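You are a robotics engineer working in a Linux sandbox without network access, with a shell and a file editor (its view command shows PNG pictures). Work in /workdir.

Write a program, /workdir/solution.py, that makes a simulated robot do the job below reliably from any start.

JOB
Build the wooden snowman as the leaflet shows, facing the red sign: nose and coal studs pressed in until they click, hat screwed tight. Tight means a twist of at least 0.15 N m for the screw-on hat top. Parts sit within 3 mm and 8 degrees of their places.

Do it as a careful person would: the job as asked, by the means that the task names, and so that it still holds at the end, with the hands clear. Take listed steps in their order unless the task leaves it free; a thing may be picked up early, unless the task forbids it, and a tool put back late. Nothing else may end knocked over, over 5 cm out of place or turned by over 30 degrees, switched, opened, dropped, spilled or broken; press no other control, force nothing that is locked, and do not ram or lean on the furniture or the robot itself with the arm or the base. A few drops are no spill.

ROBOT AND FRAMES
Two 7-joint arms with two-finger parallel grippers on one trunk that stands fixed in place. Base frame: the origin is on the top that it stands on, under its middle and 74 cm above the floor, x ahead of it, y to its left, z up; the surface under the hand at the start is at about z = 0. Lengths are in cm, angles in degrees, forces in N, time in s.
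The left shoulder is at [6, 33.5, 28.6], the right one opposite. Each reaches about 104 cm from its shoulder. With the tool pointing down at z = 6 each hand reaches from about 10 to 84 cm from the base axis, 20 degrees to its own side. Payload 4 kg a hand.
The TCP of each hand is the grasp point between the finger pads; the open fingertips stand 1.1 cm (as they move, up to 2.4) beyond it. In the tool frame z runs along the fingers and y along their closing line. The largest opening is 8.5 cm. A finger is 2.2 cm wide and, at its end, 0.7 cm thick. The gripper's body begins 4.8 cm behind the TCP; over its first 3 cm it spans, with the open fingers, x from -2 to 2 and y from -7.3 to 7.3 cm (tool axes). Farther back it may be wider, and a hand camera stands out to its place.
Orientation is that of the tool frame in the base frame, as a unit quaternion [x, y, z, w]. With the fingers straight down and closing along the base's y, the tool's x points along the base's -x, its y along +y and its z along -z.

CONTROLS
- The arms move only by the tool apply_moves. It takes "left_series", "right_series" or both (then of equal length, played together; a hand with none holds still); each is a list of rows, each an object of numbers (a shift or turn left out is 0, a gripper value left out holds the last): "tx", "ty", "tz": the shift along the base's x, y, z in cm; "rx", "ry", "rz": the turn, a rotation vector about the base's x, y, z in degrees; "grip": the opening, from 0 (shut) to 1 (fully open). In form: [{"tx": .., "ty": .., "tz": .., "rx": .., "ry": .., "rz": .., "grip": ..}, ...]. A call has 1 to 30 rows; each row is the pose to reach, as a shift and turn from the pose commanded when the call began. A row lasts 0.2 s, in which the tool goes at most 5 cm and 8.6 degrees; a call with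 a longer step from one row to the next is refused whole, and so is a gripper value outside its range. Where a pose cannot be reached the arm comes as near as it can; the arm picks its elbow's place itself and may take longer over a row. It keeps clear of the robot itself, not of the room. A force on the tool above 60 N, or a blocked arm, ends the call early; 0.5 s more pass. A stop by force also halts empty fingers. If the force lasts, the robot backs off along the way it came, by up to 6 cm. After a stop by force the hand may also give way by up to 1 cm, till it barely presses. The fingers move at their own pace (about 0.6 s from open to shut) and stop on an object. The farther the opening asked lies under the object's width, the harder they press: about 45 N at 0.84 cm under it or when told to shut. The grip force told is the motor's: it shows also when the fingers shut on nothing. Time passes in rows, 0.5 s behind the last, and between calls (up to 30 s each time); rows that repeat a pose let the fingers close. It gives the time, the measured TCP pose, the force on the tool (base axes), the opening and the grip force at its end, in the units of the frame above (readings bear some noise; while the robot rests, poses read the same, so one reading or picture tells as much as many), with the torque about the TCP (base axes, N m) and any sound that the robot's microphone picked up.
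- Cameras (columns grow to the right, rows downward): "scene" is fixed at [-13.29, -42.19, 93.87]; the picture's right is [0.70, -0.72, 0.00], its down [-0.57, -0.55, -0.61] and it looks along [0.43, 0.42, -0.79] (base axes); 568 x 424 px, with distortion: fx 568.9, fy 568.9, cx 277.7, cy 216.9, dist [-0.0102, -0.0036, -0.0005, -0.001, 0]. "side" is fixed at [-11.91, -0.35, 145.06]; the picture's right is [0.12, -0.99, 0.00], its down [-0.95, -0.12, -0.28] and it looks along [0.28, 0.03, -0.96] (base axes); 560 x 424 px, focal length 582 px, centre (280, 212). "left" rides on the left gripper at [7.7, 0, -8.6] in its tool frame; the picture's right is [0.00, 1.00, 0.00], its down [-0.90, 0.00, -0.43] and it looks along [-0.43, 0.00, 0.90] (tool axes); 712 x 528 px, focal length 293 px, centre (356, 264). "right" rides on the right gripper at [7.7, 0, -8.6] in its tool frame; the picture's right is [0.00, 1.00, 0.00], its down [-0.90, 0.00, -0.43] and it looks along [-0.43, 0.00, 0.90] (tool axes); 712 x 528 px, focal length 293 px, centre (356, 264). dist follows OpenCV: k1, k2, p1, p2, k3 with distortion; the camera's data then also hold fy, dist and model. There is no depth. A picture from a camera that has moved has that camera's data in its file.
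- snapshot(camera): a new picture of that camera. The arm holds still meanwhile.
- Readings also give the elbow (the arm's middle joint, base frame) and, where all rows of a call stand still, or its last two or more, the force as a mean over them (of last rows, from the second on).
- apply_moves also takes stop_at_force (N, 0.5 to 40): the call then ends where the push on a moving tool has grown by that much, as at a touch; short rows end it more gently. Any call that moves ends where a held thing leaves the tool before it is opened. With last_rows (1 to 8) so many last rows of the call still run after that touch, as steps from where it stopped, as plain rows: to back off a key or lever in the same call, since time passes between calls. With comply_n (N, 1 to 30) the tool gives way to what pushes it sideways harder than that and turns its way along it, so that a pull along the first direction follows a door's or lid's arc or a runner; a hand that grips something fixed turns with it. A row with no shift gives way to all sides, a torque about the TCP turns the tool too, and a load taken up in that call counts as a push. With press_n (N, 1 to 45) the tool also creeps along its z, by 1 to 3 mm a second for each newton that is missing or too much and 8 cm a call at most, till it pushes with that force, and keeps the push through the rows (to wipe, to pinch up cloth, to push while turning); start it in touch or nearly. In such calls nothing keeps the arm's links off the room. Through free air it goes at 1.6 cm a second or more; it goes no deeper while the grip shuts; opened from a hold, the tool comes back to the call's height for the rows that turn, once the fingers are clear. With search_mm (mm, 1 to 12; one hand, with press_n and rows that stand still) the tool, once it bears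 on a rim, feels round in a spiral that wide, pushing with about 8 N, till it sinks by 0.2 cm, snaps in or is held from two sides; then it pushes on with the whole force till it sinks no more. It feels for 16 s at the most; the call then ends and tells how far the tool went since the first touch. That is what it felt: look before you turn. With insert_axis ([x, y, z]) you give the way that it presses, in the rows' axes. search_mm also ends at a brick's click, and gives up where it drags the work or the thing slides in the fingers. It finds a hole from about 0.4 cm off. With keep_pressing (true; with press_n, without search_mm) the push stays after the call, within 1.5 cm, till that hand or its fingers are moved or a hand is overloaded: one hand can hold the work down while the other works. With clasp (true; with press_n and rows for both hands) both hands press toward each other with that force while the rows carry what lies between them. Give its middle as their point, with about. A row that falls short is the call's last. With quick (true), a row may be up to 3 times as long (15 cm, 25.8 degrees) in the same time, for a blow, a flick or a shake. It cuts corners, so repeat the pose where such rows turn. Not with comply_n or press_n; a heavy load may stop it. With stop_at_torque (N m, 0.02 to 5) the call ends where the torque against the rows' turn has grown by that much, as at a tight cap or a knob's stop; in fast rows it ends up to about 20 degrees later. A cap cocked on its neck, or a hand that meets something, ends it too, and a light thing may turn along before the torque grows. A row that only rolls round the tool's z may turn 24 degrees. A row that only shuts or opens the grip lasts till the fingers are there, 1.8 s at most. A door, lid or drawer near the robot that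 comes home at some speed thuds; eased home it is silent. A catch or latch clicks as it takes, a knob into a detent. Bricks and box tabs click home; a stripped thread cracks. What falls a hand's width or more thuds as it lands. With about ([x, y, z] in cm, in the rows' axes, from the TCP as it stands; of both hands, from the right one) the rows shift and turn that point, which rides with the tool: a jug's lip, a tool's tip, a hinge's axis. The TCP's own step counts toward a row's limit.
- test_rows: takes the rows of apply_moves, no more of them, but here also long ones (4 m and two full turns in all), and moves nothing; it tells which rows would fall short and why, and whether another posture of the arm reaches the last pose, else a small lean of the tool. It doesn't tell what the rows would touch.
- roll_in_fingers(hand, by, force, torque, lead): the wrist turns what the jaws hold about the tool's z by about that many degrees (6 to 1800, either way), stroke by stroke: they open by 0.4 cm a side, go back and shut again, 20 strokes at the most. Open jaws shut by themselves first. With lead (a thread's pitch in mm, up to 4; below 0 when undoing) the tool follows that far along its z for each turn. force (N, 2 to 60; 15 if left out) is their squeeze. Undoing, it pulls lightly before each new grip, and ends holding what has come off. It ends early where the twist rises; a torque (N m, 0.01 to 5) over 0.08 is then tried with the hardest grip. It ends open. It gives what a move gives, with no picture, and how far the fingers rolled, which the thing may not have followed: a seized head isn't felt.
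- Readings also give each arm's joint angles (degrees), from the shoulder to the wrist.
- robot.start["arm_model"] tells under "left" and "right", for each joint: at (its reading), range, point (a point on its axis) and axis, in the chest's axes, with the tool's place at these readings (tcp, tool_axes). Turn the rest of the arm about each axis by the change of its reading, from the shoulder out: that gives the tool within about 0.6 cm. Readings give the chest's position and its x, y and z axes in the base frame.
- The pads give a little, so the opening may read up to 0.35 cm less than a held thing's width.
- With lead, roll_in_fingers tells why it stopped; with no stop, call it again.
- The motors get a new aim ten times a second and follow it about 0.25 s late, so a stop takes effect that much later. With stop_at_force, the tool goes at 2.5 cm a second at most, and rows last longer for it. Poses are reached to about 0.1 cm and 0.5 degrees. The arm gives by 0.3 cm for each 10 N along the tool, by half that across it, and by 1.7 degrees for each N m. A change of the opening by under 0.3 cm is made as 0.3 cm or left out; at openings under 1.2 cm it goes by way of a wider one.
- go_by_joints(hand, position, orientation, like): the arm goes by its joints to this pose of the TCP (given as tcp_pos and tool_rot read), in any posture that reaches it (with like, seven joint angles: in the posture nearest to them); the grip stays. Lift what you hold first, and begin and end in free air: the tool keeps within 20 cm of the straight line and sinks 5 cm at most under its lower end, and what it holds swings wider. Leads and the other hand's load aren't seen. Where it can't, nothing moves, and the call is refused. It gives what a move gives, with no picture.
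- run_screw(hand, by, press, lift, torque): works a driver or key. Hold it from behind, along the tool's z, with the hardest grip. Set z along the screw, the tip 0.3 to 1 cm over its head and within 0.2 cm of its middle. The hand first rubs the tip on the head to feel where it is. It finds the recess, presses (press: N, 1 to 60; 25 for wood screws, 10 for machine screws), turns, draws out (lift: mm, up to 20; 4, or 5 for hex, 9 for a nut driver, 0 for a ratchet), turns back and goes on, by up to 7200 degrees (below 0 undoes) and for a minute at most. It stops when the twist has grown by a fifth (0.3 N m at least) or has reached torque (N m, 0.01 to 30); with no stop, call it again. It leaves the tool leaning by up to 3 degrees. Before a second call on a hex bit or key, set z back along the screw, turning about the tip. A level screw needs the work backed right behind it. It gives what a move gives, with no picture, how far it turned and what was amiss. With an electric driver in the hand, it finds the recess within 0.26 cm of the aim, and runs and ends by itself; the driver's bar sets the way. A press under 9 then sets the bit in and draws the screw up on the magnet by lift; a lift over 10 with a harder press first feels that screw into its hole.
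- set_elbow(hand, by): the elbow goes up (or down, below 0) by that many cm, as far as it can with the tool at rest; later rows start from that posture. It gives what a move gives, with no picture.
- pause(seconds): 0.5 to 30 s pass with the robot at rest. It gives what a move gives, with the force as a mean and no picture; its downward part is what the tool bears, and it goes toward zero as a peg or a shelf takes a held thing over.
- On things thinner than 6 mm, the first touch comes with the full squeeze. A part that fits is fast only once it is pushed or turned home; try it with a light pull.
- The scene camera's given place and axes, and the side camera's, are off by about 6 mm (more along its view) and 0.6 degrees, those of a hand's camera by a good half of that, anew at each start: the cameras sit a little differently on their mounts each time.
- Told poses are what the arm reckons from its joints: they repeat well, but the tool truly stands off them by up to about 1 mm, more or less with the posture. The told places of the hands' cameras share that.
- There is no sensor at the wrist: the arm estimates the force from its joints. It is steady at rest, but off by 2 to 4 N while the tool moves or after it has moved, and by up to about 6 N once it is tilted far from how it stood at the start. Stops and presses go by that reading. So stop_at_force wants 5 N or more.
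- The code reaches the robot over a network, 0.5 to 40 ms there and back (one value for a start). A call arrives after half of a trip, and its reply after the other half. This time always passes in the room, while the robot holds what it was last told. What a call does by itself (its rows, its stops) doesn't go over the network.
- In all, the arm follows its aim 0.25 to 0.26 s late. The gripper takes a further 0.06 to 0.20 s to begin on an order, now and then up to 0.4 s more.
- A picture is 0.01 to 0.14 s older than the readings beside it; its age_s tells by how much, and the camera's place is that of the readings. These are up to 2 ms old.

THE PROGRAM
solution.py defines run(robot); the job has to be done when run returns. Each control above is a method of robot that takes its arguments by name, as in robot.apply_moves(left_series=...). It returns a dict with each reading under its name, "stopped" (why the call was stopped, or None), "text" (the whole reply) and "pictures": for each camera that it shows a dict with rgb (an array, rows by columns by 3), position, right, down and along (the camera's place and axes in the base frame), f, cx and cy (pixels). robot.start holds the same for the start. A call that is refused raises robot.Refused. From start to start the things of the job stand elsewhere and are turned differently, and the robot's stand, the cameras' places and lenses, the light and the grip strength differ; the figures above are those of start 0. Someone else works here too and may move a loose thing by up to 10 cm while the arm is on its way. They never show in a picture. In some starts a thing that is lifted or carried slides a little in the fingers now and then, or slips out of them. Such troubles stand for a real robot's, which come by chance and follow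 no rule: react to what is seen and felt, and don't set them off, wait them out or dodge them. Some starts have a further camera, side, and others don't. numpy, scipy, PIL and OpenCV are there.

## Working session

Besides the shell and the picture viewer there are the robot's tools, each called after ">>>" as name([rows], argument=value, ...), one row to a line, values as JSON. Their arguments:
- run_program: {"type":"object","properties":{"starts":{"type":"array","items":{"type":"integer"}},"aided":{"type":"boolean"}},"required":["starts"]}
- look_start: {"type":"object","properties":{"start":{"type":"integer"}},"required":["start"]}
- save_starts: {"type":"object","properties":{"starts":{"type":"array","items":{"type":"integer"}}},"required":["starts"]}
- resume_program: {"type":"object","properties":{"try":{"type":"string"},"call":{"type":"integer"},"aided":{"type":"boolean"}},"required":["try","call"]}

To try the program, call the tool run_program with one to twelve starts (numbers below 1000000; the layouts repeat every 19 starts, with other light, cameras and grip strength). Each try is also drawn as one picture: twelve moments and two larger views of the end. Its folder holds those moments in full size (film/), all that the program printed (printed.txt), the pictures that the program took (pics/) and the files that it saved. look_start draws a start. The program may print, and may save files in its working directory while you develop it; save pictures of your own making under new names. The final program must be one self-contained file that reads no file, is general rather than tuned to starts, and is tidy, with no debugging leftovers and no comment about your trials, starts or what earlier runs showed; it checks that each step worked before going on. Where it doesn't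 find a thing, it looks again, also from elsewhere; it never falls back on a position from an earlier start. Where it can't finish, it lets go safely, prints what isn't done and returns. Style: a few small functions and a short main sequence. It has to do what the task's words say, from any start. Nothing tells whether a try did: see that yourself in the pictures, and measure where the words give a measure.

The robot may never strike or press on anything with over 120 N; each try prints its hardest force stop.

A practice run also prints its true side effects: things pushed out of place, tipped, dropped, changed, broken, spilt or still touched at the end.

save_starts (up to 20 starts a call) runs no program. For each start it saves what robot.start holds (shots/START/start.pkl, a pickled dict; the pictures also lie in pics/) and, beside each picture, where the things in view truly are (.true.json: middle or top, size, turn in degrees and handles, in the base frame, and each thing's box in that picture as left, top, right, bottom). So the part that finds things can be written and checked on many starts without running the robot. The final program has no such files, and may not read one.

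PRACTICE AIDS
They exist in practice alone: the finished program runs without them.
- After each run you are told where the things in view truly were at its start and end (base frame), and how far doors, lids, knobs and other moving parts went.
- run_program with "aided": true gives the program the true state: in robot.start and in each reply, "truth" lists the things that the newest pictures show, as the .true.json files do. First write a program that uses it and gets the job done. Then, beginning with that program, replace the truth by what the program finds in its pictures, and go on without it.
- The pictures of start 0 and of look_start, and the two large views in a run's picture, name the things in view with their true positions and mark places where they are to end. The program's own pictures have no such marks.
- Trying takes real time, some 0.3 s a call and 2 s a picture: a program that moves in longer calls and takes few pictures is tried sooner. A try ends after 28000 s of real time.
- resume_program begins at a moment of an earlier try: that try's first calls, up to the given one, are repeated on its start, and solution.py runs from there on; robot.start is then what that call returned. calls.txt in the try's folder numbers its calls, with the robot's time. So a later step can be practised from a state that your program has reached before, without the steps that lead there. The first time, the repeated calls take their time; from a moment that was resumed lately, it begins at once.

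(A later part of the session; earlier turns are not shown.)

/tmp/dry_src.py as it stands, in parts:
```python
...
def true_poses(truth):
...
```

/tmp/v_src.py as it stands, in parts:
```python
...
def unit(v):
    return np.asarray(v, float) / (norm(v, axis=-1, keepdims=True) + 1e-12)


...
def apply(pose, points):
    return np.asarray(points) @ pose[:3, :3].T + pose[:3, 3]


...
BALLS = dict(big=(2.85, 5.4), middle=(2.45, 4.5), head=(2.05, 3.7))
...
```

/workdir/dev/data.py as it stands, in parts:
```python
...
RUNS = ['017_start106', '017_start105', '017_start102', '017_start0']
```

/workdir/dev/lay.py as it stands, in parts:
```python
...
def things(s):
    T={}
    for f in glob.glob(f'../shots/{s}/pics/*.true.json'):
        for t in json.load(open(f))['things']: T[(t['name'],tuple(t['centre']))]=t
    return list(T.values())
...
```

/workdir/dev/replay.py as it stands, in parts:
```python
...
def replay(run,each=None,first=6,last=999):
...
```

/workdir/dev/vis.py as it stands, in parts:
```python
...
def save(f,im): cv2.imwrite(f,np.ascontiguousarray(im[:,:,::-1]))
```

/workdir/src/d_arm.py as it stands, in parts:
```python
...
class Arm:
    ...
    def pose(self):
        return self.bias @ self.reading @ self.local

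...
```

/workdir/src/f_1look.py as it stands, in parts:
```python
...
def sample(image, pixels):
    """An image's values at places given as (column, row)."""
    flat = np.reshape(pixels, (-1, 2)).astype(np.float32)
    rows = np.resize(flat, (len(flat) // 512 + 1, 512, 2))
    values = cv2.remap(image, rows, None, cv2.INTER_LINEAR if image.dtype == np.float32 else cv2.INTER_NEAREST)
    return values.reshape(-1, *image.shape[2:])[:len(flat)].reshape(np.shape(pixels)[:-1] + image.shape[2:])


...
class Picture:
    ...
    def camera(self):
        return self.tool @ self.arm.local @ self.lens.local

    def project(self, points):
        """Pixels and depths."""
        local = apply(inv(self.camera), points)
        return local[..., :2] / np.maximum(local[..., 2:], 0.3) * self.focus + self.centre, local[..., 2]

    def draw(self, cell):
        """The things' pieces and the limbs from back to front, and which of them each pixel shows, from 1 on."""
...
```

```bash
cd /workdir; cat src/f_1look.py src/f_3eyes.py
```

```text
# ---------------------------------------------------------------- how things look

Piece = namedtuple('Piece', 'colour points facing', defaults=[None])
Patch = namedtuple('Patch', 'thing piece pixels')
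MOUNT = shift(CAMERA) @ turn(Y, -25.5) @ turn(Z, 90)
BEAD = unit(np.vstack([ring(np.cos(up), np.sin(up), 8) for up in np.linspace(-1.3, 1.3, 5)]))

# Each colour against the table's: mean and spread of log(red / green), log(blue / green) and log(green).
COLOURS = dict(
    table=((0, 0, -.1), (.05, .04, .3)),
    white=((.17, .12, .1), (.06, .07, .4)),
    black=((.08, .08, -1.2), (.09, .1, .4)),
    red=((1.1, .15, -1), (.3, .15, .35)),
    orange=((.8, -.5, -.3), (.15, .3, .35)),
    wood=((.42, -.25, -.1), (.08, .12, .35)),
    brown=((.4, -.1, -.9), (.12, .12, .3)),
    straw=((.35, -.6, -.4), (.1, .25, .4)),
    fir=((-.35, -.2, -.7), (.2, .12, .35)),
    steel=((.12, .05, -.3), (.1, .1, .4)))


def block(*sides):
    return np.array(np.meshgrid(*sides), float).reshape(3, -1).T


def turned(colour, *profile):
    return Piece(colour, np.vstack([ring(r, z, int(20 + 5 * r)) for z, r in np.reshape(profile, (-1, 2))]))


def spot(pose, radius):
    return Piece('black', apply(pose, ring(radius, 0, 16)), pose[:3, 2])


SHAPES = {name: [turned(*piece) for piece in pieces] for name, pieces in PROFILES.items()}
SHAPES.update(board=[Piece('wood', block((-10.5, 10.5), (-5.2, 5.2), (0, PLATE)))],
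              leaflet=[Piece('white', apply(LEAFLET, block((-21, 21), (-14.85, 14.85), 0)))])
SHAPES['stand'] += [Piece('red', block((4.2, 5.8), (-3, 3), PLATE), Z)]


def balanced(rgb, table):
    """The picture in shares of the table's colour, and that colour; the old one where little table shows."""
    red, green, blue = rgb[::4, ::4].transpose(2, 0, 1) + 1.0
    cloth = rgb[::4, ::4][(abs(red / green - 0.8) < 0.11) & (abs(blue / green - 0.84) < 0.1) & (green > 70)]
    if len(cloth) > 1000 or table is None:
        table = np.median(cloth[cloth[:, 1] >= np.median(cloth[:, 1])], axis=0)
    return cv2.GaussianBlur((rgb / table).astype(np.float32), (0, 0), 0.6), table


def tones(image):
    red, green, blue = np.moveaxis(np.log(image + 0.08), -1, 0)
    return np.stack([red - green, blue - green, green], -1)


def likeness(image):
    """For each colour, how surely each pixel has it."""
    tone = tones(image)
    odds = {name: (1 + (((tone - mean) / spread) ** 2).sum(-1) / 6) ** -4.5 / np.prod(spread)
            for name, (mean, spread) in COLOURS.items()}
    total = sum(odds[name] for name in odds if name != 'steel') + 0.05
    return {name: np.minimum(odds[name] / total, 1).astype(np.float32) for name in odds}


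def sample(image, pixels):
    """An image's values at places given as (column, row)."""
    flat = np.reshape(pixels, (-1, 2)).astype(np.float32)
    rows = np.resize(flat, (len(flat) // 512 + 1, 512, 2))
    values = cv2.remap(image, rows, None, cv2.INTER_LINEAR if image.dtype == np.float32 else cv2.INTER_NEAREST)
    return values.reshape(-1, *image.shape[2:])[:len(flat)].reshape(np.shape(pixels)[:-1] + image.shape[2:])


def sunk(cell, thing):
    """The height on a thing's axis up to which its peg or rod is hidden in other things."""
    if thing.name == 'stand':
        tops = [part.local[2, 3] + PROFILES[name][-1][-2] for name, part in cell.things.items()
                if part.base is thing and not SEATS[name].pose[:2, 3].any()]
        return max(tops, default=0)
    if isinstance(thing.base, Thing) and SEATS[thing.name].pose[:2, 3].any():
        return SEATS[thing.name].depth - (inv(SEATS[thing.name].pose) @ thing.local)[2, 3]
    on_board = thing.base is None and kind(thing.name) in ('twig', 'broom') and thing.pose[2, 2] > 0.9
    return PLATE - thing.pose[2, 3] if on_board else 0


class Picture:
    """What a hand's camera saw, and where the robot's limbs were then."""

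    def __init__(self, cell, arm, lens):
        arm.read(cell.robot.snapshot(camera=arm.hand))
        shot = arm.reply['pictures'][arm.hand]
        self.arm, self.lens, self.joints = arm, lens, arm.joints
        self.tool = pose_of(shot['position'], np.transpose([shot['right'], shot['down'], shot['along']])) @ inv(MOUNT)
        self.focus, self.centre = shot['f'], np.array([shot['cx'], shot['cy']]) - 0.5
        self.image, lens.table = balanced(shot['rgb'], lens.table)
        self.like = likeness(self.image)
        arm.bias = shift(self.tool[:3, 3] - arm.reading[:3, 3])
        self.limbs = [sphere[:3] + sphere[3] * BEAD for sphere in TRUNK]
        for each in cell.arms:
            _, elbow, wrist = forward(each.hand, each.joints)
            self.limbs += [apply(each.pose, box[:3] + block(*[(-half, half) for half in box[3:6] + box[6]]))
                           for box in hand_boxes(each.width)[:9 if each is arm else None]]
            self.limbs += [place + 5.5 * BEAD for place in np.linspace(shoulder(each.hand), elbow, 8)]
            self.limbs += [place + 5.5 * BEAD for place in np.linspace(elbow, wrist, 6)]

    @property
    def camera(self):
        return self.tool @ self.arm.local @ self.lens.local

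    def project(self, points):
        """Pixels and depths."""
        local = apply(inv(self.camera), points)
        return local[..., :2] / np.maximum(local[..., 2:], 0.3) * self.focus + self.centre, local[..., 2]

    def draw(self, cell):
        """The things' pieces and the limbs from back to front, and which of them each pixel shows, from 1 on."""
        eye = self.camera[:3, 3]
        layers = [(norm(points.mean(0) - eye), None, Piece('limb', points)) for points in self.limbs]
        for thing in cell.things.values():
            pose, floor = thing.pose, sunk(cell, thing)
            for colour, points, facing in SHAPES[kind(thing.name)]:
                if floor and colour != 'red' and points[:, 2].max() > floor > points[:, 2].min() and len(layers):
                    points = np.c_[points[:, :2], np.maximum(points[:, 2], floor)]
                elif colour == 'steel' and floor >= ROD:
                    continue
                points = apply(pose, points)
                if facing is None:
                    far = norm(points.mean(0) - eye) + 100 * (np.ptp(points[:, :2], axis=0).max() > 12)
                    layers.append((far, thing, Piece(colour, points)))
                elif unit(eye - points.mean(0)) @ pose[:3, :3] @ facing > 0.35:
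                    ground = next(layer[0] for layer in layers if layer[1] is thing)
                    layers.append((ground - 0.001, thing, Piece(colour, points, facing)))
        patches, shown = [None], np.ones(self.image.shape[:2], np.int16) * -1
        shown[:] = 0
        for _, thing, piece in sorted(layers, key=lambda layer: -layer[0]):
            pixels, depths = self.project(piece.points)
            if depths.max() > 2 and (pixels.max(0) > 0).all() and (pixels.min(0) < 2 * self.centre).all():
                outline = cv2.convexHull(np.clip(pixels, -9000, 9000).round().astype(np.int32))
                cv2.fillConvexPoly(shown, outline, len(patches))
                if thing is None:
                    cv2.polylines(shown, [outline], True, len(patches), 5)
                patches.append(Patch(thing, piece, pixels))
        return patches, shown

    def rim(self, patches, shown, index):
        """Points on a piece's outline that are in plain view, with their pixels and outward directions."""
        patch = patches[index]
        loop = cv2.convexHull(patch.pixels.astype(np.float32), returnPoints=False)[:, 0]
        loop = np.r_[loop, loop[0]]
        sides = np.diff(patch.pixels[loop], axis=0)
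        gone = np.r_[0, np.cumsum(norm(sides, axis=1))]
        at = np.linspace(0, gone[-1], int(np.clip(gone[-1] / 3, 10, 150)) + 2)[1:-1]
        points = np.transpose([np.interp(at, gone, column) for column in patch.piece.points[loop].T])
        out = unit(sides[np.clip(np.searchsorted(gone, at) - 1, 0, len(sides) - 1)] @ [[0, -1], [1, 0]])
        pixels, depths = self.project(points)
        inner, outer = sample(shown, pixels - 1.5 * out), sample(shown, pixels + 2.5 * out)
        alike = np.array([bool(other) and other.piece.colour == patch.piece.colour or bool(other) and other.thing is None
                          for other in patches])
        clear = (inner == index) & (outer < index) & ~alike[outer] & (depths > 4)
        clear &= (abs(pixels - self.centre) < self.centre - 5).all(1)
        return points[clear], pixels[clear], out[clear]

    def edges(self, colour, pixels, out, reach):
        """How far out from each pixel that colour ends, within a reach, and how plain the edge is."""
        steps = np.arange(-reach.max() - 3, reach.max() + 3.1, 0.5)
        line = pixels[:, None] + steps[:, None] * out[:, None]
        image, like = np.sqrt(sample(self.image, line) + 0.05), sample(self.like[colour], line)
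        slope = norm(image[:, 7:-5] - image[:, 5:-7], axis=-1)
        ends = (like[:, :-12] + like[:, 2:-10] - like[:, 10:-2] - like[:, 12:]) / 2
        steps = steps[6:-6]
        peak = np.pad((slope[:, 1:-1] >= slope[:, :-2]) & (slope[:, 1:-1] >= slope[:, 2:]), ((0, 0), (1, 1)))
        plain = peak * np.minimum(slope / 0.12, 1) * np.clip(ends + 0.1, 0, 1)
        best = np.argmax(plain * np.exp(-(steps / reach[:, None]) ** 2) * (1 + slope), axis=1)
        before, top, after = (slope[np.arange(len(best)), np.clip(best + i, 0, len(steps) - 1)] for i in (-1, 0, 1))
        nudge = np.clip((after - before) / (4 * top - 2 * before - 2 * after + 1e-6), -1, 1)
        return steps[best] + 0.5 * nudge, plain[np.arange(len(best)), best]

# ---------------------------------------------------------------- keeping track of things

def point_motion(pose, points):
    """How points that ride on a pose move with its six small shifts and turns."""
    axes = pose[:3, :3].T
    swing = np.radians(np.cross(axes, points[:, None] - pose[:3, 3]))
    return np.concatenate([np.broadcast_to(axes, swing.shape), swing], 1)


def nudged(pose, change):
    return pose @ pose_of(change[:3], Rotation.from_rotvec(change[3:], degrees=True).as_matrix())


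class Eyes:
    """A Kalman filter over the poses of all things, the cameras' mounts and the arms' errors, fed by outlines."""

    def __init__(self, cell):
        self.cell, self.pictures, self.fits = cell, [], {}
        self.lenses = {arm: Thing(arm.hand, arm, MOUNT) for arm in cell.arms}
        keys = [*cell.arms, *SIDE, 'leaflet', 'board', 'stand', *SEATS]
        self.slots = {key: slice(6 * i, 6 * i + 6) for i, key in enumerate(keys)}
        self.doubt = np.zeros((6 * len(keys), 6 * len(keys)))
        for lens in self.lenses.values():
            lens.table, lens.joints = None, np.full(7, 999)
            self.loosen(lens, lens.pose, (.3, .3, .45, .35, .35, .35))

    def slot(self, node):
        return self.slots[getattr(node, 'name', node)]

    def loosen(self, node, frame, spread):
        """Admits that a pose may be off by so many cm and degrees along and about a frame's axes."""
        own = inv(node.pose) @ frame
        spread = np.c_[point_motion(own, np.zeros((1, 3)))[0], np.r_[np.zeros((3, 3)), own[:3, :3].T]].T * spread
        self.doubt[self.slot(node), self.slot(node)] += spread @ spread.T

    def reset(self, node):
        self.doubt[self.slot(node)] = self.doubt[:, self.slot(node)] = 0

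    def shifts(self, picture, thing, points, out):
        """How far each point moves outward in the picture with each of the unknowns."""
        camera, rows = picture.camera, np.zeros((len(points), len(self.doubt)))
        local = apply(inv(camera), points)
        across = np.c_[out, -(out * local[:, :2]).sum(1) / local[:, 2]] * picture.focus / local[:, 2:]
        links = [(picture.lens, camera, -1), (picture.arm, picture.tool @ picture.arm.local, -1)]
        while thing is not None:
            links.append((thing, thing.pose, 1))
            thing = thing.base
        for node, pose, sign in links:
            rows[:, self.slot(node)] += sign * np.einsum('nkj,nj->nk', point_motion(pose, points), across @ camera[:3, :3].T)
        return rows

    def refine(self, picture, names=None):
        """Fits the known things' outlines to a picture's edges, and notes how well each thing fits."""
        arm, lens = picture.arm, picture.lens
        if abs(picture.joints - lens.joints).max() > 12:
            self.reset(arm)
            arm.local, lens.joints = SAME, picture.joints
            self.loosen(arm, arm.pose, (.05, .05, .05, .08, .08, .08))
        nodes = [*self.cell.arms, *self.lenses.values(), *self.cell.things.values()]
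        change, size = np.zeros(len(self.doubt)), len(self.doubt)
        for share in (1, .7, .4, .2, .1):
            patches, shown = picture.draw(self.cell)
            weight, pull, self.fits = np.zeros((size, size)), np.zeros(size), {}
            for index, (thing, piece, _) in enumerate(patches[1:], 1):
                if thing is None or thing.name not in (names or self.cell.things):
                    continue
                points, pixels, out = picture.rim(patches, shown, index)
                if len(points) < 4:
                    continue
                rows = self.shifts(picture, thing, points, out)
                unsure = np.sqrt(((rows @ self.doubt) * rows).sum(1).clip(0)) * share
                gaps, plain = picture.edges(piece.colour, pixels, out, np.clip(2.5 * unsure, 2, 16))
                trust = plain * (plain > 0.2) / (1 + (gaps / (0.7 + unsure)) ** 2) ** 2
                self.fits.setdefault(thing.name, []).append((piece, gaps, plain, out))
                rough = 0.25 + ROUGH.get(kind(thing.name), 0.02) * picture.focus / norm(points[0] - picture.camera[:3, 3])
                slack = np.c_[out * rough * 0.7, np.full(len(out), rough)]
                full = np.c_[rows, gaps + rows @ change, slack] * np.sqrt(trust)[:, None] / 0.6
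                full = full.T @ full
                full = full[:-3, :-3] - full[:-3, -3:] @ np.linalg.solve(full[-3:, -3:] + np.eye(3), full[-3:, :-3])
                weight, pull = weight + full[:-1, :-1], pull + full[:-1, -1]
            doubt = np.linalg.solve(np.eye(size) + self.doubt @ weight, self.doubt)
            for node in nodes:
                node.local = nudged(node.local, (doubt @ pull - change)[self.slot(node)])
            change = doubt @ pull
        self.doubt = (doubt + doubt.T) / 2
ROUGH = dict(leaflet=.4, board=.05, broom=.08, twig=.06, scarf=.05, tree=.05)
```

```bash
cd /workdir; cat dev/aided_eyes.py dev/log.py dev/data.py dev/replay.py dev/dry.py dev/dryall.sh
```

```text
MIDDLE = dict(stud=1, nose=1.8, twig=3.05, broom=4.4, tree=3.55, hat=1.2, brim=.55, scarf=.45, big=2.7, middle=2.25, head=1.85, stand=9.3)
class Eyes:
    def __init__(s, cell):
        s.cell = cell; s.truth = true_poses(cell.robot.start['truth']); s.k = 0
        cell.clutter = np.vstack([slab(shift(30, 0, 7), 60, 120, 12), chain([66, -40, 14], [66, 60, 14], 14, 8)])
    def put(s, name, base, local):
        t = s.cell.things.setdefault(name, Thing(name, base, local)); t.base, t.local = base, local
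    def forget(s, name): s.cell.things.pop(name, None)
    def look(s, arm):
        r = s.cell.robot.snapshot(camera=arm.hand); P = true_poses(r['truth']); s.k += 1
        s.truth = [p for p in s.truth if not any(q[0] == p[0] and (q[0] not in ('stud', 'twig') or norm(q[1][:3, 3] - p[1][:3, 3]) < 2) for q in P)] + P
        before = {n: (getattr(t.base, 'hand', None) or getattr(t.base, 'name', None), t.pose) for n, t in s.cell.things.items()}
        moved = []
        for name, t in list(s.cell.things.items()):
            if kind(name) not in MIDDLE: continue
            C = [(norm(np.array(tr['centre']) - apply(t.pose, MIDDLE[n] * Z)), T, tr) for n, T, tr in P if n == kind(name)]
            if not C: continue
            d, T, tr = min(C, key=lambda c: c[0])
            if d > 2 and kind(name) in ('stud', 'twig') and len(C) < 2 and (t.base is not None or any(kind(o) == kind(name) and o != name and norm(u.pose[:3, 3] - T[:3, 3]) < 6 and norm(apply(u.pose, MIDDLE[kind(o)] * Z) - tr['centre']) < 2 for o, u in s.cell.things.items())): continue
            if d > .13 or name in BALLS and abs((heading(T[:, 0]) - heading(t.pose[:, 0]) + 180) % 360 - 180) > 1.5 or t.base is arm: log('     truth', name, tr['centre'], tr['yaw'], tr['tilt'], 'model', apply(t.pose, MIDDLE[kind(name)] * Z), '%.0f' % heading(t.pose[:, 0]))
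            if t.base is None:
                t.local = T if name in BALLS or kind(name) in ('stand', 'stud', 'nose') else shift(T[:3, 3] - t.local[:3, 3]) @ t.local
                if d > 2: moved.append(name)
            elif d > 2: s.forget(name); moved.append(name)
            elif name in BALLS and t.base is not arm: t.local = shift(t.local[:3, 3]) @ turn(Z, heading(T[:, 0]) - heading(t.base.pose[:, 0]))
            elif d > .12 and t.base is arm: t.local = inv(arm.pose) @ shift(np.array(tr['centre']) - apply(t.pose, MIDDLE[kind(name)] * Z)) @ t.pose
            elif name == 'hat' and t.base is not arm: t.local = shift(0, 0, tr['foot_top_z'][0])
        pickle.dump(dict(pic={k: v for k, v in r['pictures'][arm.hand].items() if k != 'rgb'}, call=s.cell.robot.n, hand=arm.hand, tool=arm.pose, width=arm.width, other=(s.cell.other(arm).joints, s.cell.other(arm).width), joints=arm.joints, truth=r['truth'], before=before), open('look_%03d.pkl' % s.k, 'wb'))
        if moved: raise Trouble(f'moved {moved}')
    def find(s):
        s.cell.clutter = chain([72, -60, 20], [72, 70, 20], 6)
        for n, T, tr in s.truth[::-1]:
            if any(kind(m) == n and norm(t.pose[:3, 3] - T[:3, 3]) < 2 for m, t in s.cell.things.items()): continue
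            for m in ([n + '1', n + '2'] if n in ('stud', 'twig') else [n]):
                if m not in s.cell.things: s.put(m, None, T); break


# ================================================================ DEV ONLY
import pickle, time, os
np.set_printoptions(precision=2, suppress=True, linewidth=220)
NAMES = {'snowman stand': 'stand', 'big snowball': 'big', 'middle snowball': 'middle', 'snowman head': 'head', 'knitted scarf ring': 'scarf', 'top hat brim': 'brim', 'twig arm': 'twig', 'little fir tree': 'tree', 'toy broom': 'broom', 'screw-on hat top': 'hat', 'carrot nose': 'nose', 'coal stud': 'stud', 'peg board': 'board', 'snowman leaflet': 'leaflet'}
def true_poses(truth):
    P = []
    for t in truth:
        n = NAMES.get(t['name'])
        if not n: continue
        c = np.array(t['centre'], float); a = t['yaw']
        if n in ('stand', 'big', 'middle', 'head'): T = shift(c[0], c[1], t['foot_top_z'][0]) @ turn(Z, a - 90)
        elif n == 'stud': T = shift(c) @ turn(Z, a + 180) @ turn(Y, 180 - t['tilt']) @ shift(0, 0, -1)
        elif n == 'nose': T = shift(c) @ turn(Z, a) @ turn(Y, t['tilt']) @ shift(0, 0, -1.8)
        elif n == 'leaflet': T = shift(c[0], c[1], 0) @ turn(Z, a) @ shift(0, -9.65, 0)
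        else: T = shift(c[0], c[1], t['foot_top_z'][0]) @ turn(Z, a)
        P.append((n, T, t))
    return P
LOGFILE = 'log.txt'
def log(*a):
    open(LOGFILE, 'a').write(' '.join(str(x) for x in a) + '\n')
class Spy:
    def __init__(s, robot):
        s.robot, s.n, s.start, s.Refused, s.last = robot, 0, robot.start, robot.Refused, robot.start
    def __getattr__(s, name):
        def call(**kw):
            s.n += 1
            try: r = getattr(s.robot, name)(**kw)
            except s.Refused as e:
                log(f'[{s.n}] {name} REFUSED {e}'); raise
            s.last = r
            if name == 'snapshot':
                log(f'[{s.n}] snap', kw['camera']); return r
            h = kw.get('hand') or ('left' if 'left_series' in kw else 'right'); g = lambda k: np.array(r[h + '_' + k])
            opt = {k: v for k, v in kw.items() if k in ('stop_at_force', 'press_n', 'search_mm', 'by', 'stop_at_torque')}
            if 'like' in kw: opt = 'dq %d' % abs(g('joint angles') - kw['like']).max()
            ex = {k: v for k, v in r.items() if not k.startswith(('left_', 'right_', 'chest', 'left joints', 'right joints', 'stopped')) and k not in ('text', 'truth', 'pictures', 't')}
            log(f"[{s.n}] {r['t']:.0f}s", name[:5], h[0], g('tcp_pos'), 'F', g('contact_force'), 'Tz', g('torque')[2], 'w', g('gripper_width'), g('gripper_force'), g('joint angles').round().astype(int), opt or '', (r['stopped'] or '')[:60], ex or '', 'REACH' if 'out of reach' in r['text'] else '')
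            return r
        return call
def traced(f):
    def g(cell, *a, **k):
        t = time.process_time(); log('>>', f.__name__, *[x for x in a if isinstance(x, str)])
        try: return f(cell, *a, **k)
        except Trouble as e:
            log('!!', f.__name__, e); raise
    g.__name__ = f.__name__
    return g
for _n in 'survey search face take put_down set_aside set_up fetch insert straighten click_in hold_stand screw_tight recover'.split():
    if _n in globals(): globals()[_n] = traced(globals()[_n])
_plan_transfer = plan_transfer
def plan_transfer(cell, name, goal, way, any_roll, holds):
    t = time.process_time(); p = _plan_transfer(cell, name, goal, way, any_roll, holds)
    log('   plan', name, goal[:3, 3], None if p is None else (p[0].arm.hand, round(float(p[0].value), 2), 'h', p[2].height, 'tilt %.0f' % angle(-p[1][:3, 2], Z), 'cam', 'low' if p[1][2, 0] < 0 else 'high'), '%.1fs' % (time.process_time() - t))
    return p
_reach = reach
def reach(cell, way, width, purpose):
    if way: log('   way', purpose, way.arm.hand, round(float(way.value), 2), 'z', way.path[-1][:3, 2], 'x', way.path[-1][:3, 0])
    return _reach(cell, way, width, purpose)
_run = run
def run(robot):
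    t = time.process_time()
    try: _run(Spy(robot))
    finally: log('cpu', time.process_time() - t)
import glob, pickle, json, numpy as np, cv2
def looks(run):
    d = glob.glob(f'/workdir/runs/{run}')[0]
    P = [f for f in sorted(glob.glob(d + '/pics/*_[lr]*.png'), key=lambda f: int(f.split('/')[-1].split('_')[0])) if '/000_' not in f]
    L = [pickle.load(open(f, 'rb')) for f in sorted(glob.glob(d + '/look_*.pkl'))]
    assert len(P) == len(L), (len(P), len(L))
    for f, l in zip(P, L):
        l['file'] = f
        assert np.allclose(json.load(open(f[:-4] + '.json'))['position'], l['pic']['position'])
    return L
def rgb(l): return cv2.imread(l['file'])[:, :, ::-1].copy()
RUNS = ['017_start106', '017_start105', '017_start102', '017_start0']
import sys, time; sys.path.insert(0,'/workdir/dev')
from data import *; import vis
src=''.join(open(f).read()+'\n' for f in sorted(glob.glob('/workdir/src/[a-f]_*.py')))
open('/tmp/v_src.py','w').write(src); exec(compile(src,'/tmp/v_src.py','exec'))
exec(open('/workdir/dev/log.py').read().split('LOGFILE')[0])
MIDDLE = dict(stud=1, nose=1.8, twig=3.05, broom=4.4, tree=3.55, hat=1.2, brim=.55, scarf=.45, big=2.7, middle=2.25, head=1.85, stand=9.3, board=.9)
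class Tape:
    def __init__(s,run): s.L=looks(run); s.i=0; s.start=s.reply(s.L[0])
    def reply(s,l):
        r={}; h=l['hand']; o='left' if h=='right' else 'right'
        for hand,T,q,w in((h,l['tool'],l['joints'],l['width']),(o,forward(o,l['other'][0])[0],*l['other'])):
            r.update({hand+'_tcp_pos':T[:3,3],hand+'_tool_rot':Rotation.from_matrix(T[:3,:3]).as_quat(),hand+'_joint angles':q,hand+'_gripper_width':w})
        r['pictures']={h:dict(l['pic'],rgb=rgb(l))}; return r
    def snapshot(s,camera): return s.reply(s.L[s.i])
def overlay(cell,pic,zoom=2,box=None):
    im=cv2.resize((pic.image*pic.lens.table).clip(0,255).astype(np.uint8),None,fx=zoom,fy=zoom,interpolation=cv2.INTER_CUBIC)
    patches,shown=pic.draw(cell)
    for k,p in enumerate(patches[1:],1):
        if p.thing is None: continue
        P,px,out=pic.rim(patches,shown,k)
        for q in px: cv2.circle(im,tuple((((q+.5)*zoom-.5)*16).round().astype(int).tolist()),12,(255,0,255),-1,cv2.LINE_AA,4)
    if box: im=im[box[1]*zoom:box[3]*zoom,box[0]*zoom:box[2]*zoom]
    return im
def set_thing(cell,n,base,local):
    e=cell.eyes; t=cell.things.setdefault(n,Thing(n,base,local)); t.base,t.local=base,local; e.reset(t); k=kind(n)
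    if base is None:
        y=4 if k in('stand','board','leaflet',*BALLS) or abs(local[2,2])<.9 else 0
        e.loosen(t,shift(t.pose[:3,3]),(.3,.3,.01,0,0,y))
    elif base in cell.arms:
        e.loosen(t,base.pose@shift(0,0,1.5),(.15,.02,.15,.5,2,.5))
        if k in BALLS: e.loosen(t,t.pose,(0,0,0,0,0,3))
    else: e.loosen(t,t.pose,(.02,.02,.2 if k in('hat','stud','nose','tree','twig','broom') else .02,0,0,4*(k in BALLS)))
    if base not in(None,*cell.arms) and SEATS[n].pose[:2,3].any(): e.loosen(t,t.pose@shift(0,0,.7),(0,0,0,4,4,0))
def replay(run,each=None,first=6,last=999):
    tape=Tape(run); cell=Cell(tape); e=cell.eyes; arms={a.hand:a for a in cell.arms}; prev={}
    for i,l in enumerate(tape.L[:last]):
        tape.i=i; B=l['before'] or tape.L[first]['before']; arm=arms[l['hand']]
        for a in cell.arms: a.read(tape.reply(l))
        pic=Picture(cell,arm,e.lenses[arm])
        for n in list(cell.things):
            if n not in B: del cell.things[n]; prev.pop(n)
        for n in sorted(B,key=lambda n:['stand',*SEATS,'board','leaflet'].index(n)):
            b,pose=B[n]
            if n not in prev or prev[n][0]!=b or b is None and norm(prev[n][1][:3,3]-pose[:3,3])>1:
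                base=arms.get(b) or cell.things.get(b)
                if b in arms: local=inv(l['tool'])@pose
                elif b: local=inv(B[b][1])@pose
                else: local=pose
                set_thing(cell,n,base,local)
            elif b in('stand','big','middle','head') and n in FASTENED and norm((inv(B[b][1])@pose)[:3,3]-(inv(pB[b][1])@prev[n][1])[:3,3])>.1: set_thing(cell,n,cell.things[b],inv(B[b][1])@pose)
            prev[n]=(b,pose)
        pB=B
        if 'stand' in cell.things and any(b=='stand' or b in arms for b,_ in B.values()):
            st=cell.things['stand']; e.loosen(st,st.pose,(.15,.15,0,0,0,2))
            if abs(heading((inv(st.pose)@B['stand'][1])[:,0]))>10: set_thing(cell,'stand',None,B['stand'][1])
            for n in BALLS:
                if n in B and B[n][0]=='stand': e.loosen(cell.things[n],cell.things[n].pose,(0,0,0,0,0,2))
        t0=time.time(); e.refine(pic)
        err={}
        for n,T,tr in true_poses(l['truth']):
            for m,t in cell.things.items():
                if kind(m)==n and n in MIDDLE and m in e.fits:
                    d=apply(t.pose,MIDDLE[n]*Z)-tr['centre']
                    if norm(d)<2: err[m]=(d,(heading(t.pose[:,0])-heading(T[:,0])+180)%360-180)
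        if each: each(i,l,cell,pic,err)
    return cell
def report(i,l,cell,pic,err):
    e=cell.eyes; m=inv(MOUNT)@pic.lens.local; s=e.slot(pic.lens)
    print(i,l['hand'][0],m[:3,3],rotation_vector(m),np.sqrt(np.diag(e.doubt)[s])[[0,2,3]],'arm',pic.arm.local[:3,3],*[f"{n}{'*'*(cell.things[n].base in cell.arms)}{d}"+(f'{y:.0f}' if n in('stand',*BALLS) else '') for n,(d,y) in err.items() if norm(d)>.13 or cell.things[n].base in cell.arms])
if __name__=='__main__':
    show=list(map(int,sys.argv[2:])); ims=[]
    def each(i,l,cell,pic,err):
        report(i,l,cell,pic,err)
        if i in show: ims.append(overlay(cell,pic,2,(106,0,606,440)))
    t=time.time(); replay(sys.argv[1],each,last=max(show)+1 if show else 999); print(time.time()-t)
    if ims: vis.save('/workdir/dev/m.png',np.vstack([np.hstack(ims[i:i+2]) for i in range(0,len(ims),2)]))
import sys, json, glob, numpy as np, os
sys.path.insert(0, '/workdir/dev')
src = ''.join(open(f).read() + '\n' for f in sorted(glob.glob('/workdir/src/[a-eg-z]_*.py'))) + open('/workdir/dev/aided_eyes.py').read() + open('/workdir/dev/log.py').read()
open('/tmp/dry_src.py', 'w').write(src)
exec(compile(src, '/tmp/dry_src.py', 'exec'))
def layout(s):
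    T = {}
    for f in glob.glob(f'/workdir/shots/{s}/pics/*.true.json'):
        for t in json.load(open(f))['things']: T[(t['name'], tuple(t['centre']))] = t
    L = list(T.values()); names = [t['name'] for t in L]
    tw = [np.array(t['centre'][:2]) for t in L if t['name'] == 'twig arm']; br = [t for t in L if t['name'] == 'toy broom']
    if 'peg board' not in names:
        a = br[0]['yaw']; c = np.array(br[0]['centre'][:2]) - (turn(Z, a)[:2, :2] @ [8, 2.8])
        L.append(dict(name='peg board', centre=[*c, .9], yaw=a, tilt=0, foot_top_z=[0, 1.8]))
    if 'snowman leaflet' not in names: L.append(dict(name='snowman leaflet', centre=[57, 12, 13.3], yaw=-90, tilt=0, foot_top_z=[0, 26.5]))
    for n, k in (('coal stud', 2), ('carrot nose', 1), ('screw-on hat top', 1), ('little fir tree', 1), ('top hat brim', 1)):
        for i in range(k - names.count(n)): L.append(dict(name=n, centre=[22 + 8 * i + (len(n) % 3) * 0, -30 - len(n) % 7, .65 if n[0] == 'c' else 1], yaw=30, tilt={'coal stud': 90, 'carrot nose': 104}.get(n, 0), foot_top_z=[0, 1]))
    return L
class Fake:
    class Refused(Exception): pass
    def __init__(s, lay):
        import pickle
        st = pickle.load(open(f'/workdir/shots/{lay}/start.pkl', 'rb')); s.t = 0
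        s.T = {h: pose_of(np.array(st[h + '_tcp_pos']), Rotation.from_quat(st[h + '_tool_rot']).as_matrix()) for h in SIDE}
        s.q = {h: np.array(st[h + '_joint angles']) for h in SIDE}; s.w = {h: 8.5 for h in SIDE}
        s.truth = layout(lay); s.start = s.reply(); s.cell = None
    def reply(s, **kw):
        r = dict(t=s.t, stopped=None, text='', truth=s.truth)
        for h in SIDE:
            r.update({h + '_tcp_pos': s.T[h][:3, 3].tolist(), h + '_tool_rot': Rotation.from_matrix(s.T[h][:3, :3]).as_quat(), h + '_joint angles': s.q[h], h + '_gripper_width': s.w[h], h + '_gripper_force': 0, h + '_contact_force': [0, 0, 0], h + '_torque': [0, 0, 0]})
        r.update(kw); return r
    def apply_moves(s, left_series=None, right_series=None, **kw):
        h = 'left' if left_series else 'right'; rows = left_series or right_series; r = rows[-1]; ex = {}
        d = np.array([r.get(k, 0) for k in ('tx', 'ty', 'tz')]); w = [r.get(k, 0) for k in ('rx', 'ry', 'rz')]
        s.t += .5 + max(.2 * len(rows), norm(d) / 2.5 if 'stop_at_force' in kw else 0)
        s.T[h] = pose_of(s.T[h][:3, 3] + d, Rotation.from_rotvec(w, degrees=True).as_matrix() @ s.T[h][:3, :3])
        q = nearest_posture(h, s.T[h], s.q[h])
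        if q is None: log('UNREACHABLE')
        else: s.q[h] = q
        if 'grip' in r:
            s.w[h] = r['grip'] * 8.5; f = sys._getframe(); 
            while f and f.f_code.co_name not in ('take', 'click_in', 'straighten', 'reach', 'back_out'): f = f.f_back
            if f and 'hold' in f.f_locals and r['grip'] == 0: s.w[h] = f.f_locals['hold'].width
            if f and f.f_code.co_name == 'click_in': s.w[h] = f.f_locals['span']; ex = dict(heard='snap')
        return s.reply(**ex)
    def go_by_joints(s, hand, position, orientation, like):
        s.t += .9 + abs(s.q[hand] - like).max() / 50
        s.T[hand] = pose_of(np.array(position), Rotation.from_quat(orientation).as_matrix()); s.q[hand] = np.array(like); return s.reply()
    def roll_in_fingers(s, hand, **kw): s.t += 60; s.w[hand] = 4.2; return s.reply(stopped='torque asked')
def dry_look(s, arm): s.cell.robot.robot.t += .2; s.k += 1; log('snap', s.k)
Eyes.look = dry_look
if __name__ == '__main__':
    for lay in map(int, sys.argv[1:]):
        LOGFILE = f'/tmp/dry_{lay}.txt'; open(LOGFILE, 'w'); t0 = time.time()
        f = Fake(lay); print('== layout', lay)
        try: run(f)
        except Trouble as e: print('FATAL', e)
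        L = open(LOGFILE).read()
        print('   sim %.0f cpu %.0f' % (f.t, time.time() - t0), 'aside', [l.split()[-1] for l in L.split('\n') if l.startswith('>> set_aside')], 'unreach', L.count('UNREACH'), 'pics', L.count('snap '))
cd /workdir/dev; (python dry.py 0 1 2 3 4 5 6 7 8 9 > /tmp/a.txt 2>&1 & python dry.py 10 11 12 13 14 15 16 17 18 > /tmp/b.txt 2>&1; wait); cat /tmp/a.txt /tmp/b.txt | uniq -c
```

View /workdir/dev/m.png

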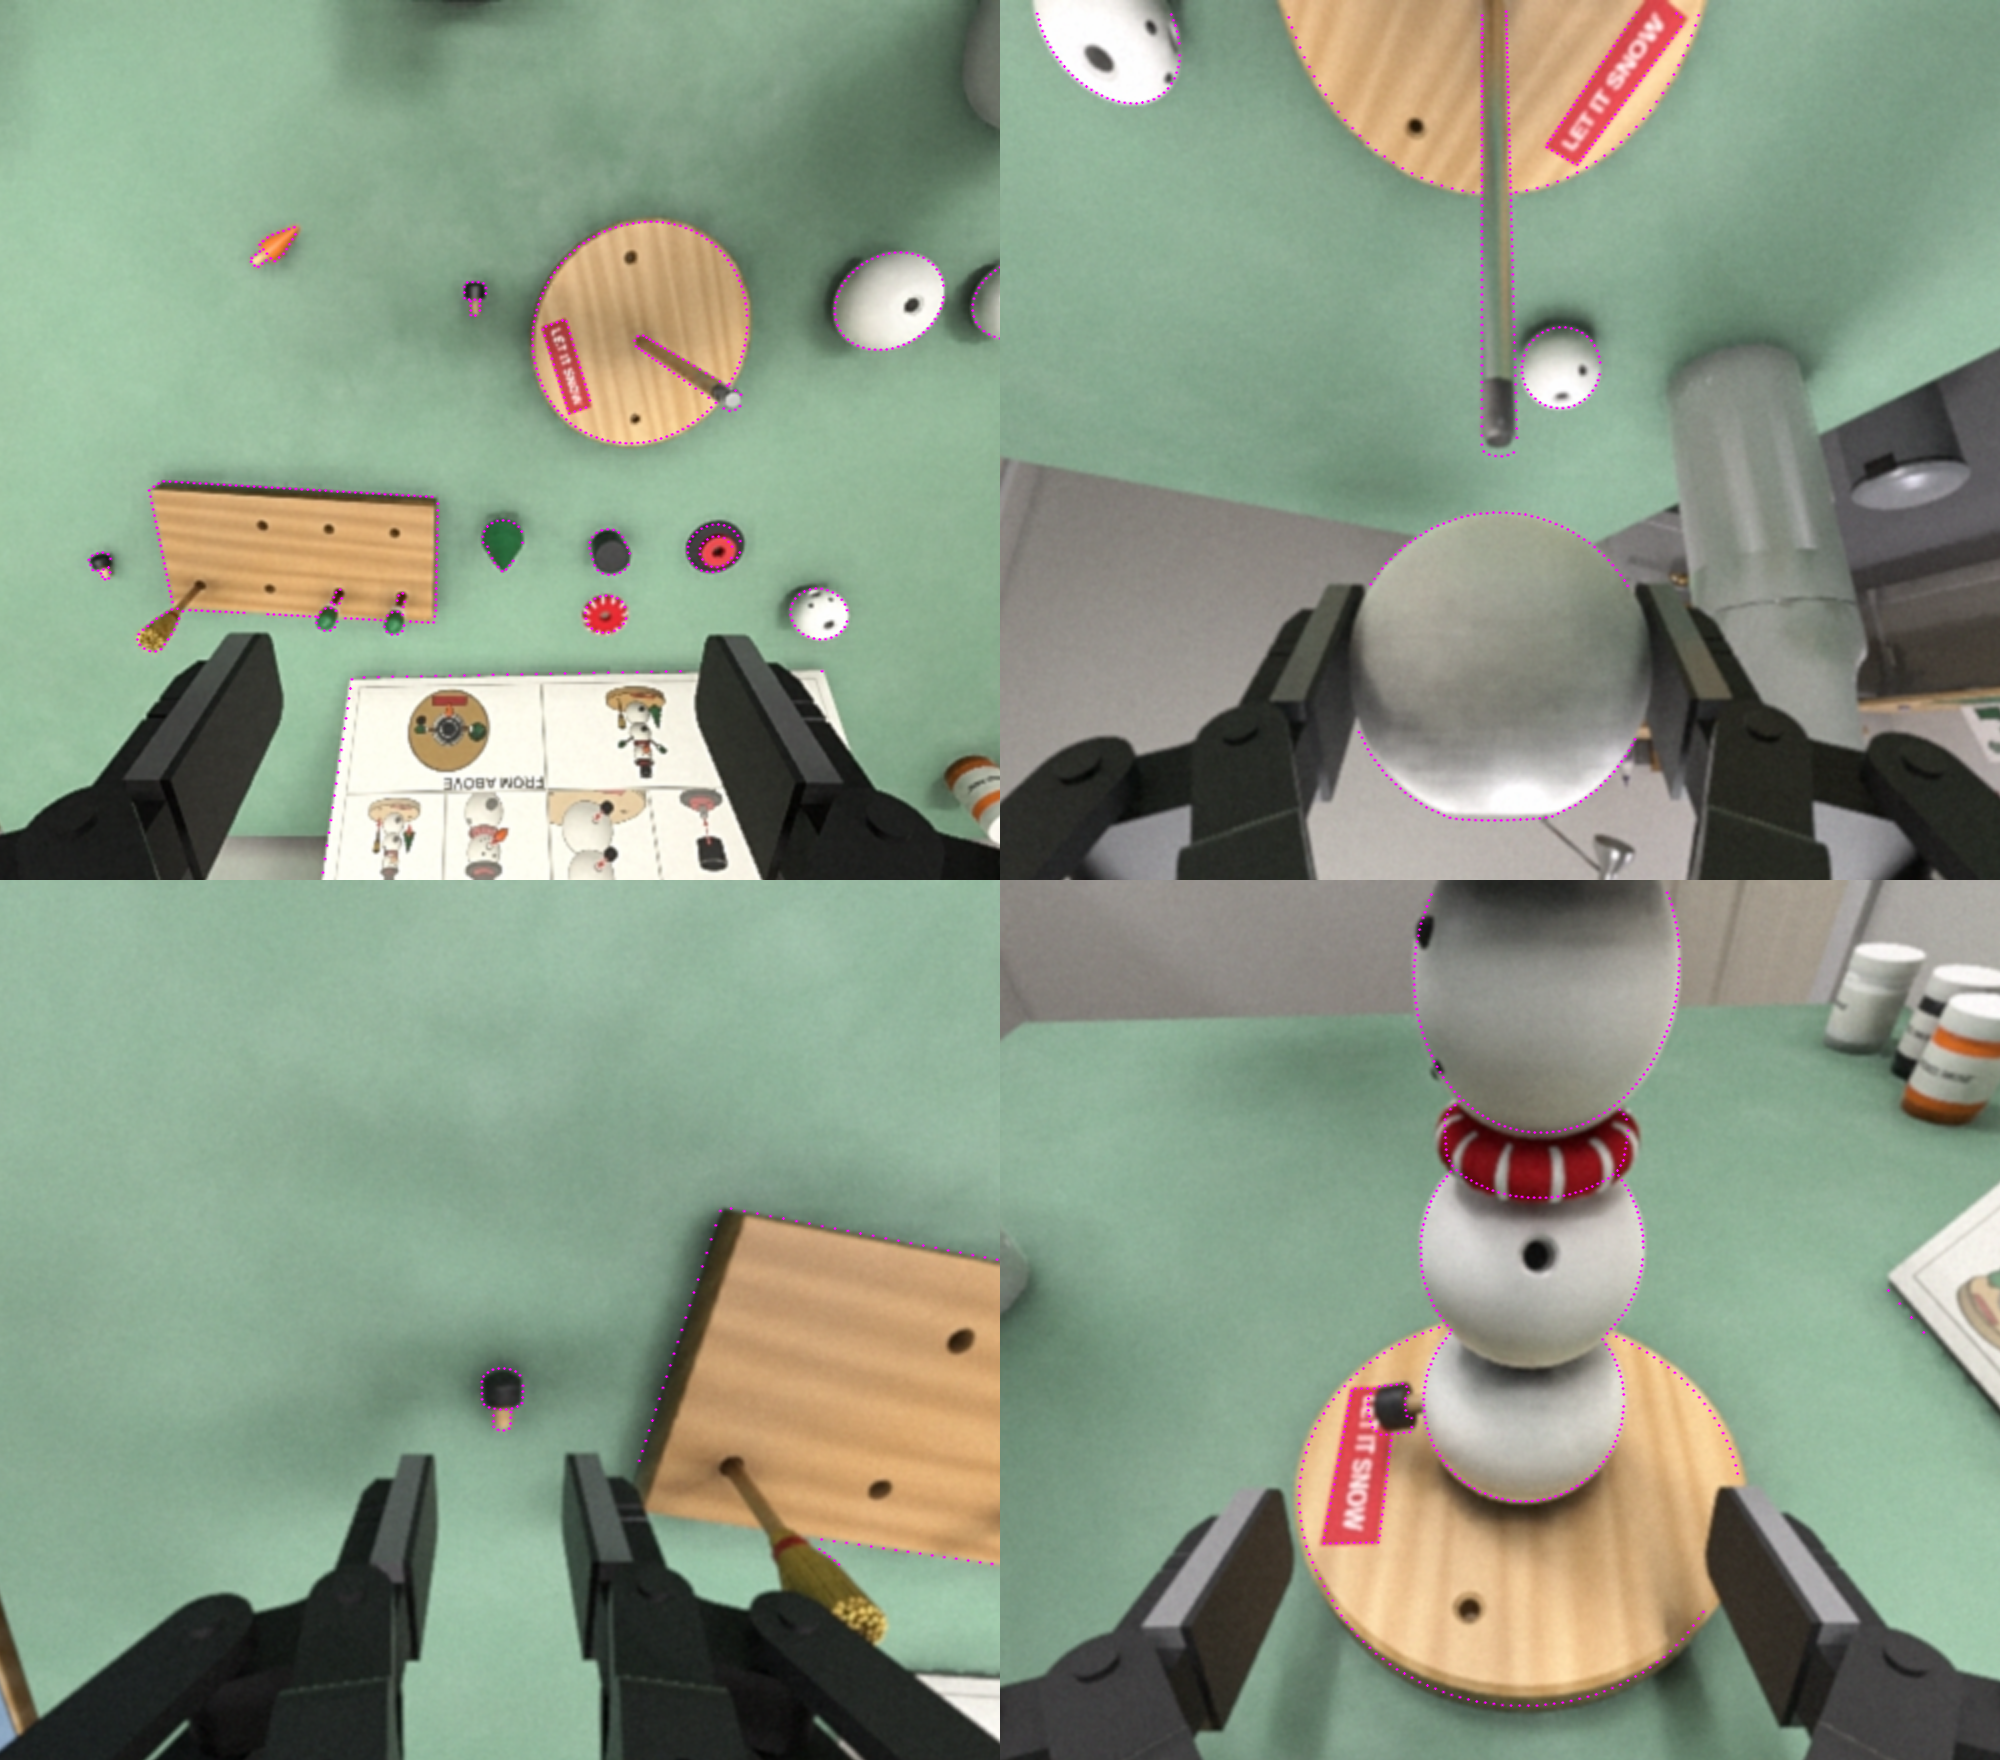

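```bash
cd /workdir; cat dev/vis.py dev/mont.py; ls runs; ls shots | head -50; ls shots/3 shots/3/pics; ls runs/017_start106 | head -8; ls runs/017_start106/pics | head -30
```

```text
import cv2,numpy as np,json
def load(f):
    f=f[:-4] if f.endswith('.png') else f
    c=json.load(open(f+'.json')); c={k:(np.array(v) if isinstance(v,list) else v) for k,v in c.items()}
    c['rgb']=cv2.imread(f+'.png')[:,:,::-1].copy(); return c
def proj(c,P):
    d=np.asarray(P)-c['position']; z=d@c['along']
    return np.stack([c['cx']+c['f']*(d@c['right'])/z,c['cy']+c['f']*(d@c['down'])/z],-1)
def rect(c,o,u,v,ur,vr,s=30,grid=1,gamma=1):
    U,V=np.meshgrid(np.arange(ur[0]*s,ur[1]*s)/s,np.arange(vr[1]*s,vr[0]*s,-1)/s)
    P=np.array(o)+U[...,None]*np.array(u)+V[...,None]*np.array(v)
    m=proj(c,P).astype(np.float32)-.5
    im=cv2.remap(c['rgb'],m[...,0],m[...,1],cv2.INTER_CUBIC)
    im=(255*(im/255.)**gamma).astype(np.uint8); g=im.copy()
    if grid:
        for a in np.arange(np.ceil(ur[0]),ur[1],grid):
            x=int(round((a-ur[0])*s)); cv2.line(g,(x,0),(x,g.shape[0]),(255,255,0) if a%5==0 else (0,255,255),1)
            if a%1==0: cv2.putText(im,'%d'%a,(x+1,12),0,.4,(255,0,0),1);cv2.putText(g,'%d'%a,(x+1,12),0,.4,(255,0,0),1)
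        for a in np.arange(np.ceil(vr[0]),vr[1],grid):
            y=int(round((vr[1]-a)*s)); cv2.line(g,(0,y),(g.shape[1],y),(255,255,0) if a%5==0 else (0,255,255),1)
            if a%1==0: cv2.putText(im,'%d'%a,(1,y-1),0,.4,(255,0,0),1);cv2.putText(g,'%d'%a,(1,y-1),0,.4,(255,0,0),1)
        im=cv2.addWeighted(im,.65,g,.35,0)
    return im
def save(f,im): cv2.imwrite(f,np.ascontiguousarray(im[:,:,::-1]))
import cv2,numpy as np,sys,os
out=sys.argv[1]; cols=int(sys.argv[2]); sc=float(sys.argv[3]); ims=[]
for f in sys.argv[4:]:
    im=cv2.imread(f)
    if not ims: H,W=im.shape[:2]
    im=cv2.resize(im,(int(W*sc),int(H*sc)),interpolation=cv2.INTER_AREA if sc<1 else cv2.INTER_CUBIC)
    cv2.putText(im,os.path.basename(f)[:-4],(5,18),0,.6,(0,255,255),2); ims.append(im)
while len(ims)%cols: ims.append(ims[0]*0)
cv2.imwrite(out,np.vstack([np.hstack(ims[i:i+cols]) for i in range(0,len(ims),cols)]))
002_start0
003_start0
004_start0
005_start0
006_start6
007_start2
008_start21
009_start100
009_start101
009_start102
009_start103
009_start104
009_start105
009_start106
009_start107
010_start18
011_start18
012_start18
013_start18
014_start18
015_start18
016_start18
017_start0
017_start102
017_start105
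017_start106
0
1
10
11
12
13
14
15
16
17
18
2
3
4
5
6
7
8
9
shots/3:
pics
start.pkl

shots/3/pics:
000_left.json
000_left.png
000_left.true.json
000_right.json
000_right.png
000_right.true.json
000_scene.json
000_scene.png
000_scene.true.json
000_side.json
000_side.png
000_side.true.json
calls.txt
film
film.png
log.txt
look_001.pkl
look_002.pkl
look_003.pkl
look_004.pkl
000_left.json
000_left.png
000_right.json
000_right.png
000_scene.json
000_scene.png
000_side.json
000_side.png
006_left.json
006_left.png
013_left.json
013_left.png
020_left.json
020_left.png
031_right.json
031_right.png
038_right.json
038_right.png
045_right.json
045_right.png
057_left.json
057_left.png
077_left.json
077_left.png
082_left.json
082_left.png
098_left.json
098_left.png
110_right.json
110_right.png
```

```bash
cd /workdir/dev; export OMP_NUM_THREADS=1; cat > unwrap.py <<'E'
from replay import *
acc={n:[np.zeros((360,720,3)),np.zeros((360,720))] for n in BALLS}
YA,UP=np.meshgrid(np.arange(-180,180,.5)+.25,np.arange(90,-90,-.5)-.25)
N=np.stack([np.cos(np.radians(UP))*np.cos(np.radians(YA)),np.cos(np.radians(UP))*np.sin(np.radians(YA)),np.sin(np.radians(UP))],-1)
def each(i,l,cell,pic,err):
    patches,shown=pic.draw(cell)
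    for n,T,tr in true_poses(l['truth']):
        if n in BALLS and n in cell.things and n in err and tr['tilt']<1 and cell.things[n].base not in cell.arms:
            T[:3,3]=cell.things[n].pose[:3,3]; r,h=BALLS[n]
            P=N*r; P[...,2]=np.clip(P[...,2],-h/2,h/2); P=apply(T,P+[0,0,h/2]); px,d=pic.project(P)
            k=[j for j,p in enumerate(patches) if p and p.thing is cell.things[n]]
            if not k: continue
            c=(unit(pic.camera[:3,3]-P)*(N@T[:3,:3].T)).sum(-1)
            w=(sample(shown,px)==k[0])*np.clip(c-.5,0,1)**2*(20/d)**6*(d>8)
            acc[n][0]+=w[...,None]*sample(pic.image,px); acc[n][1]+=w
for r in RUNS[:2]: replay(r,each)
ims=[]
for n in BALLS:
    im=(acc[n][0]/(acc[n][1][...,None]+1e-9)*[130,165,140]).clip(0,255).astype(np.uint8); im=cv2.resize(im,None,fx=2,fy=2)[:540]
    for a in range(-180,180,10): cv2.line(im,((a+180)*4,0),((a+180)*4,540),(255,0,0) if a%90==0 else (0,200,200),1)
    for a in range(-40,90,10): cv2.line(im,(0,(90-a)*4),(1440,(90-a)*4),(255,0,0) if a==0 else (0,200,200),1)
    ims.append(im)
vis.save('m.png',np.vstack(ims))
E
python unwrap.py
```

```text
(no output)
```

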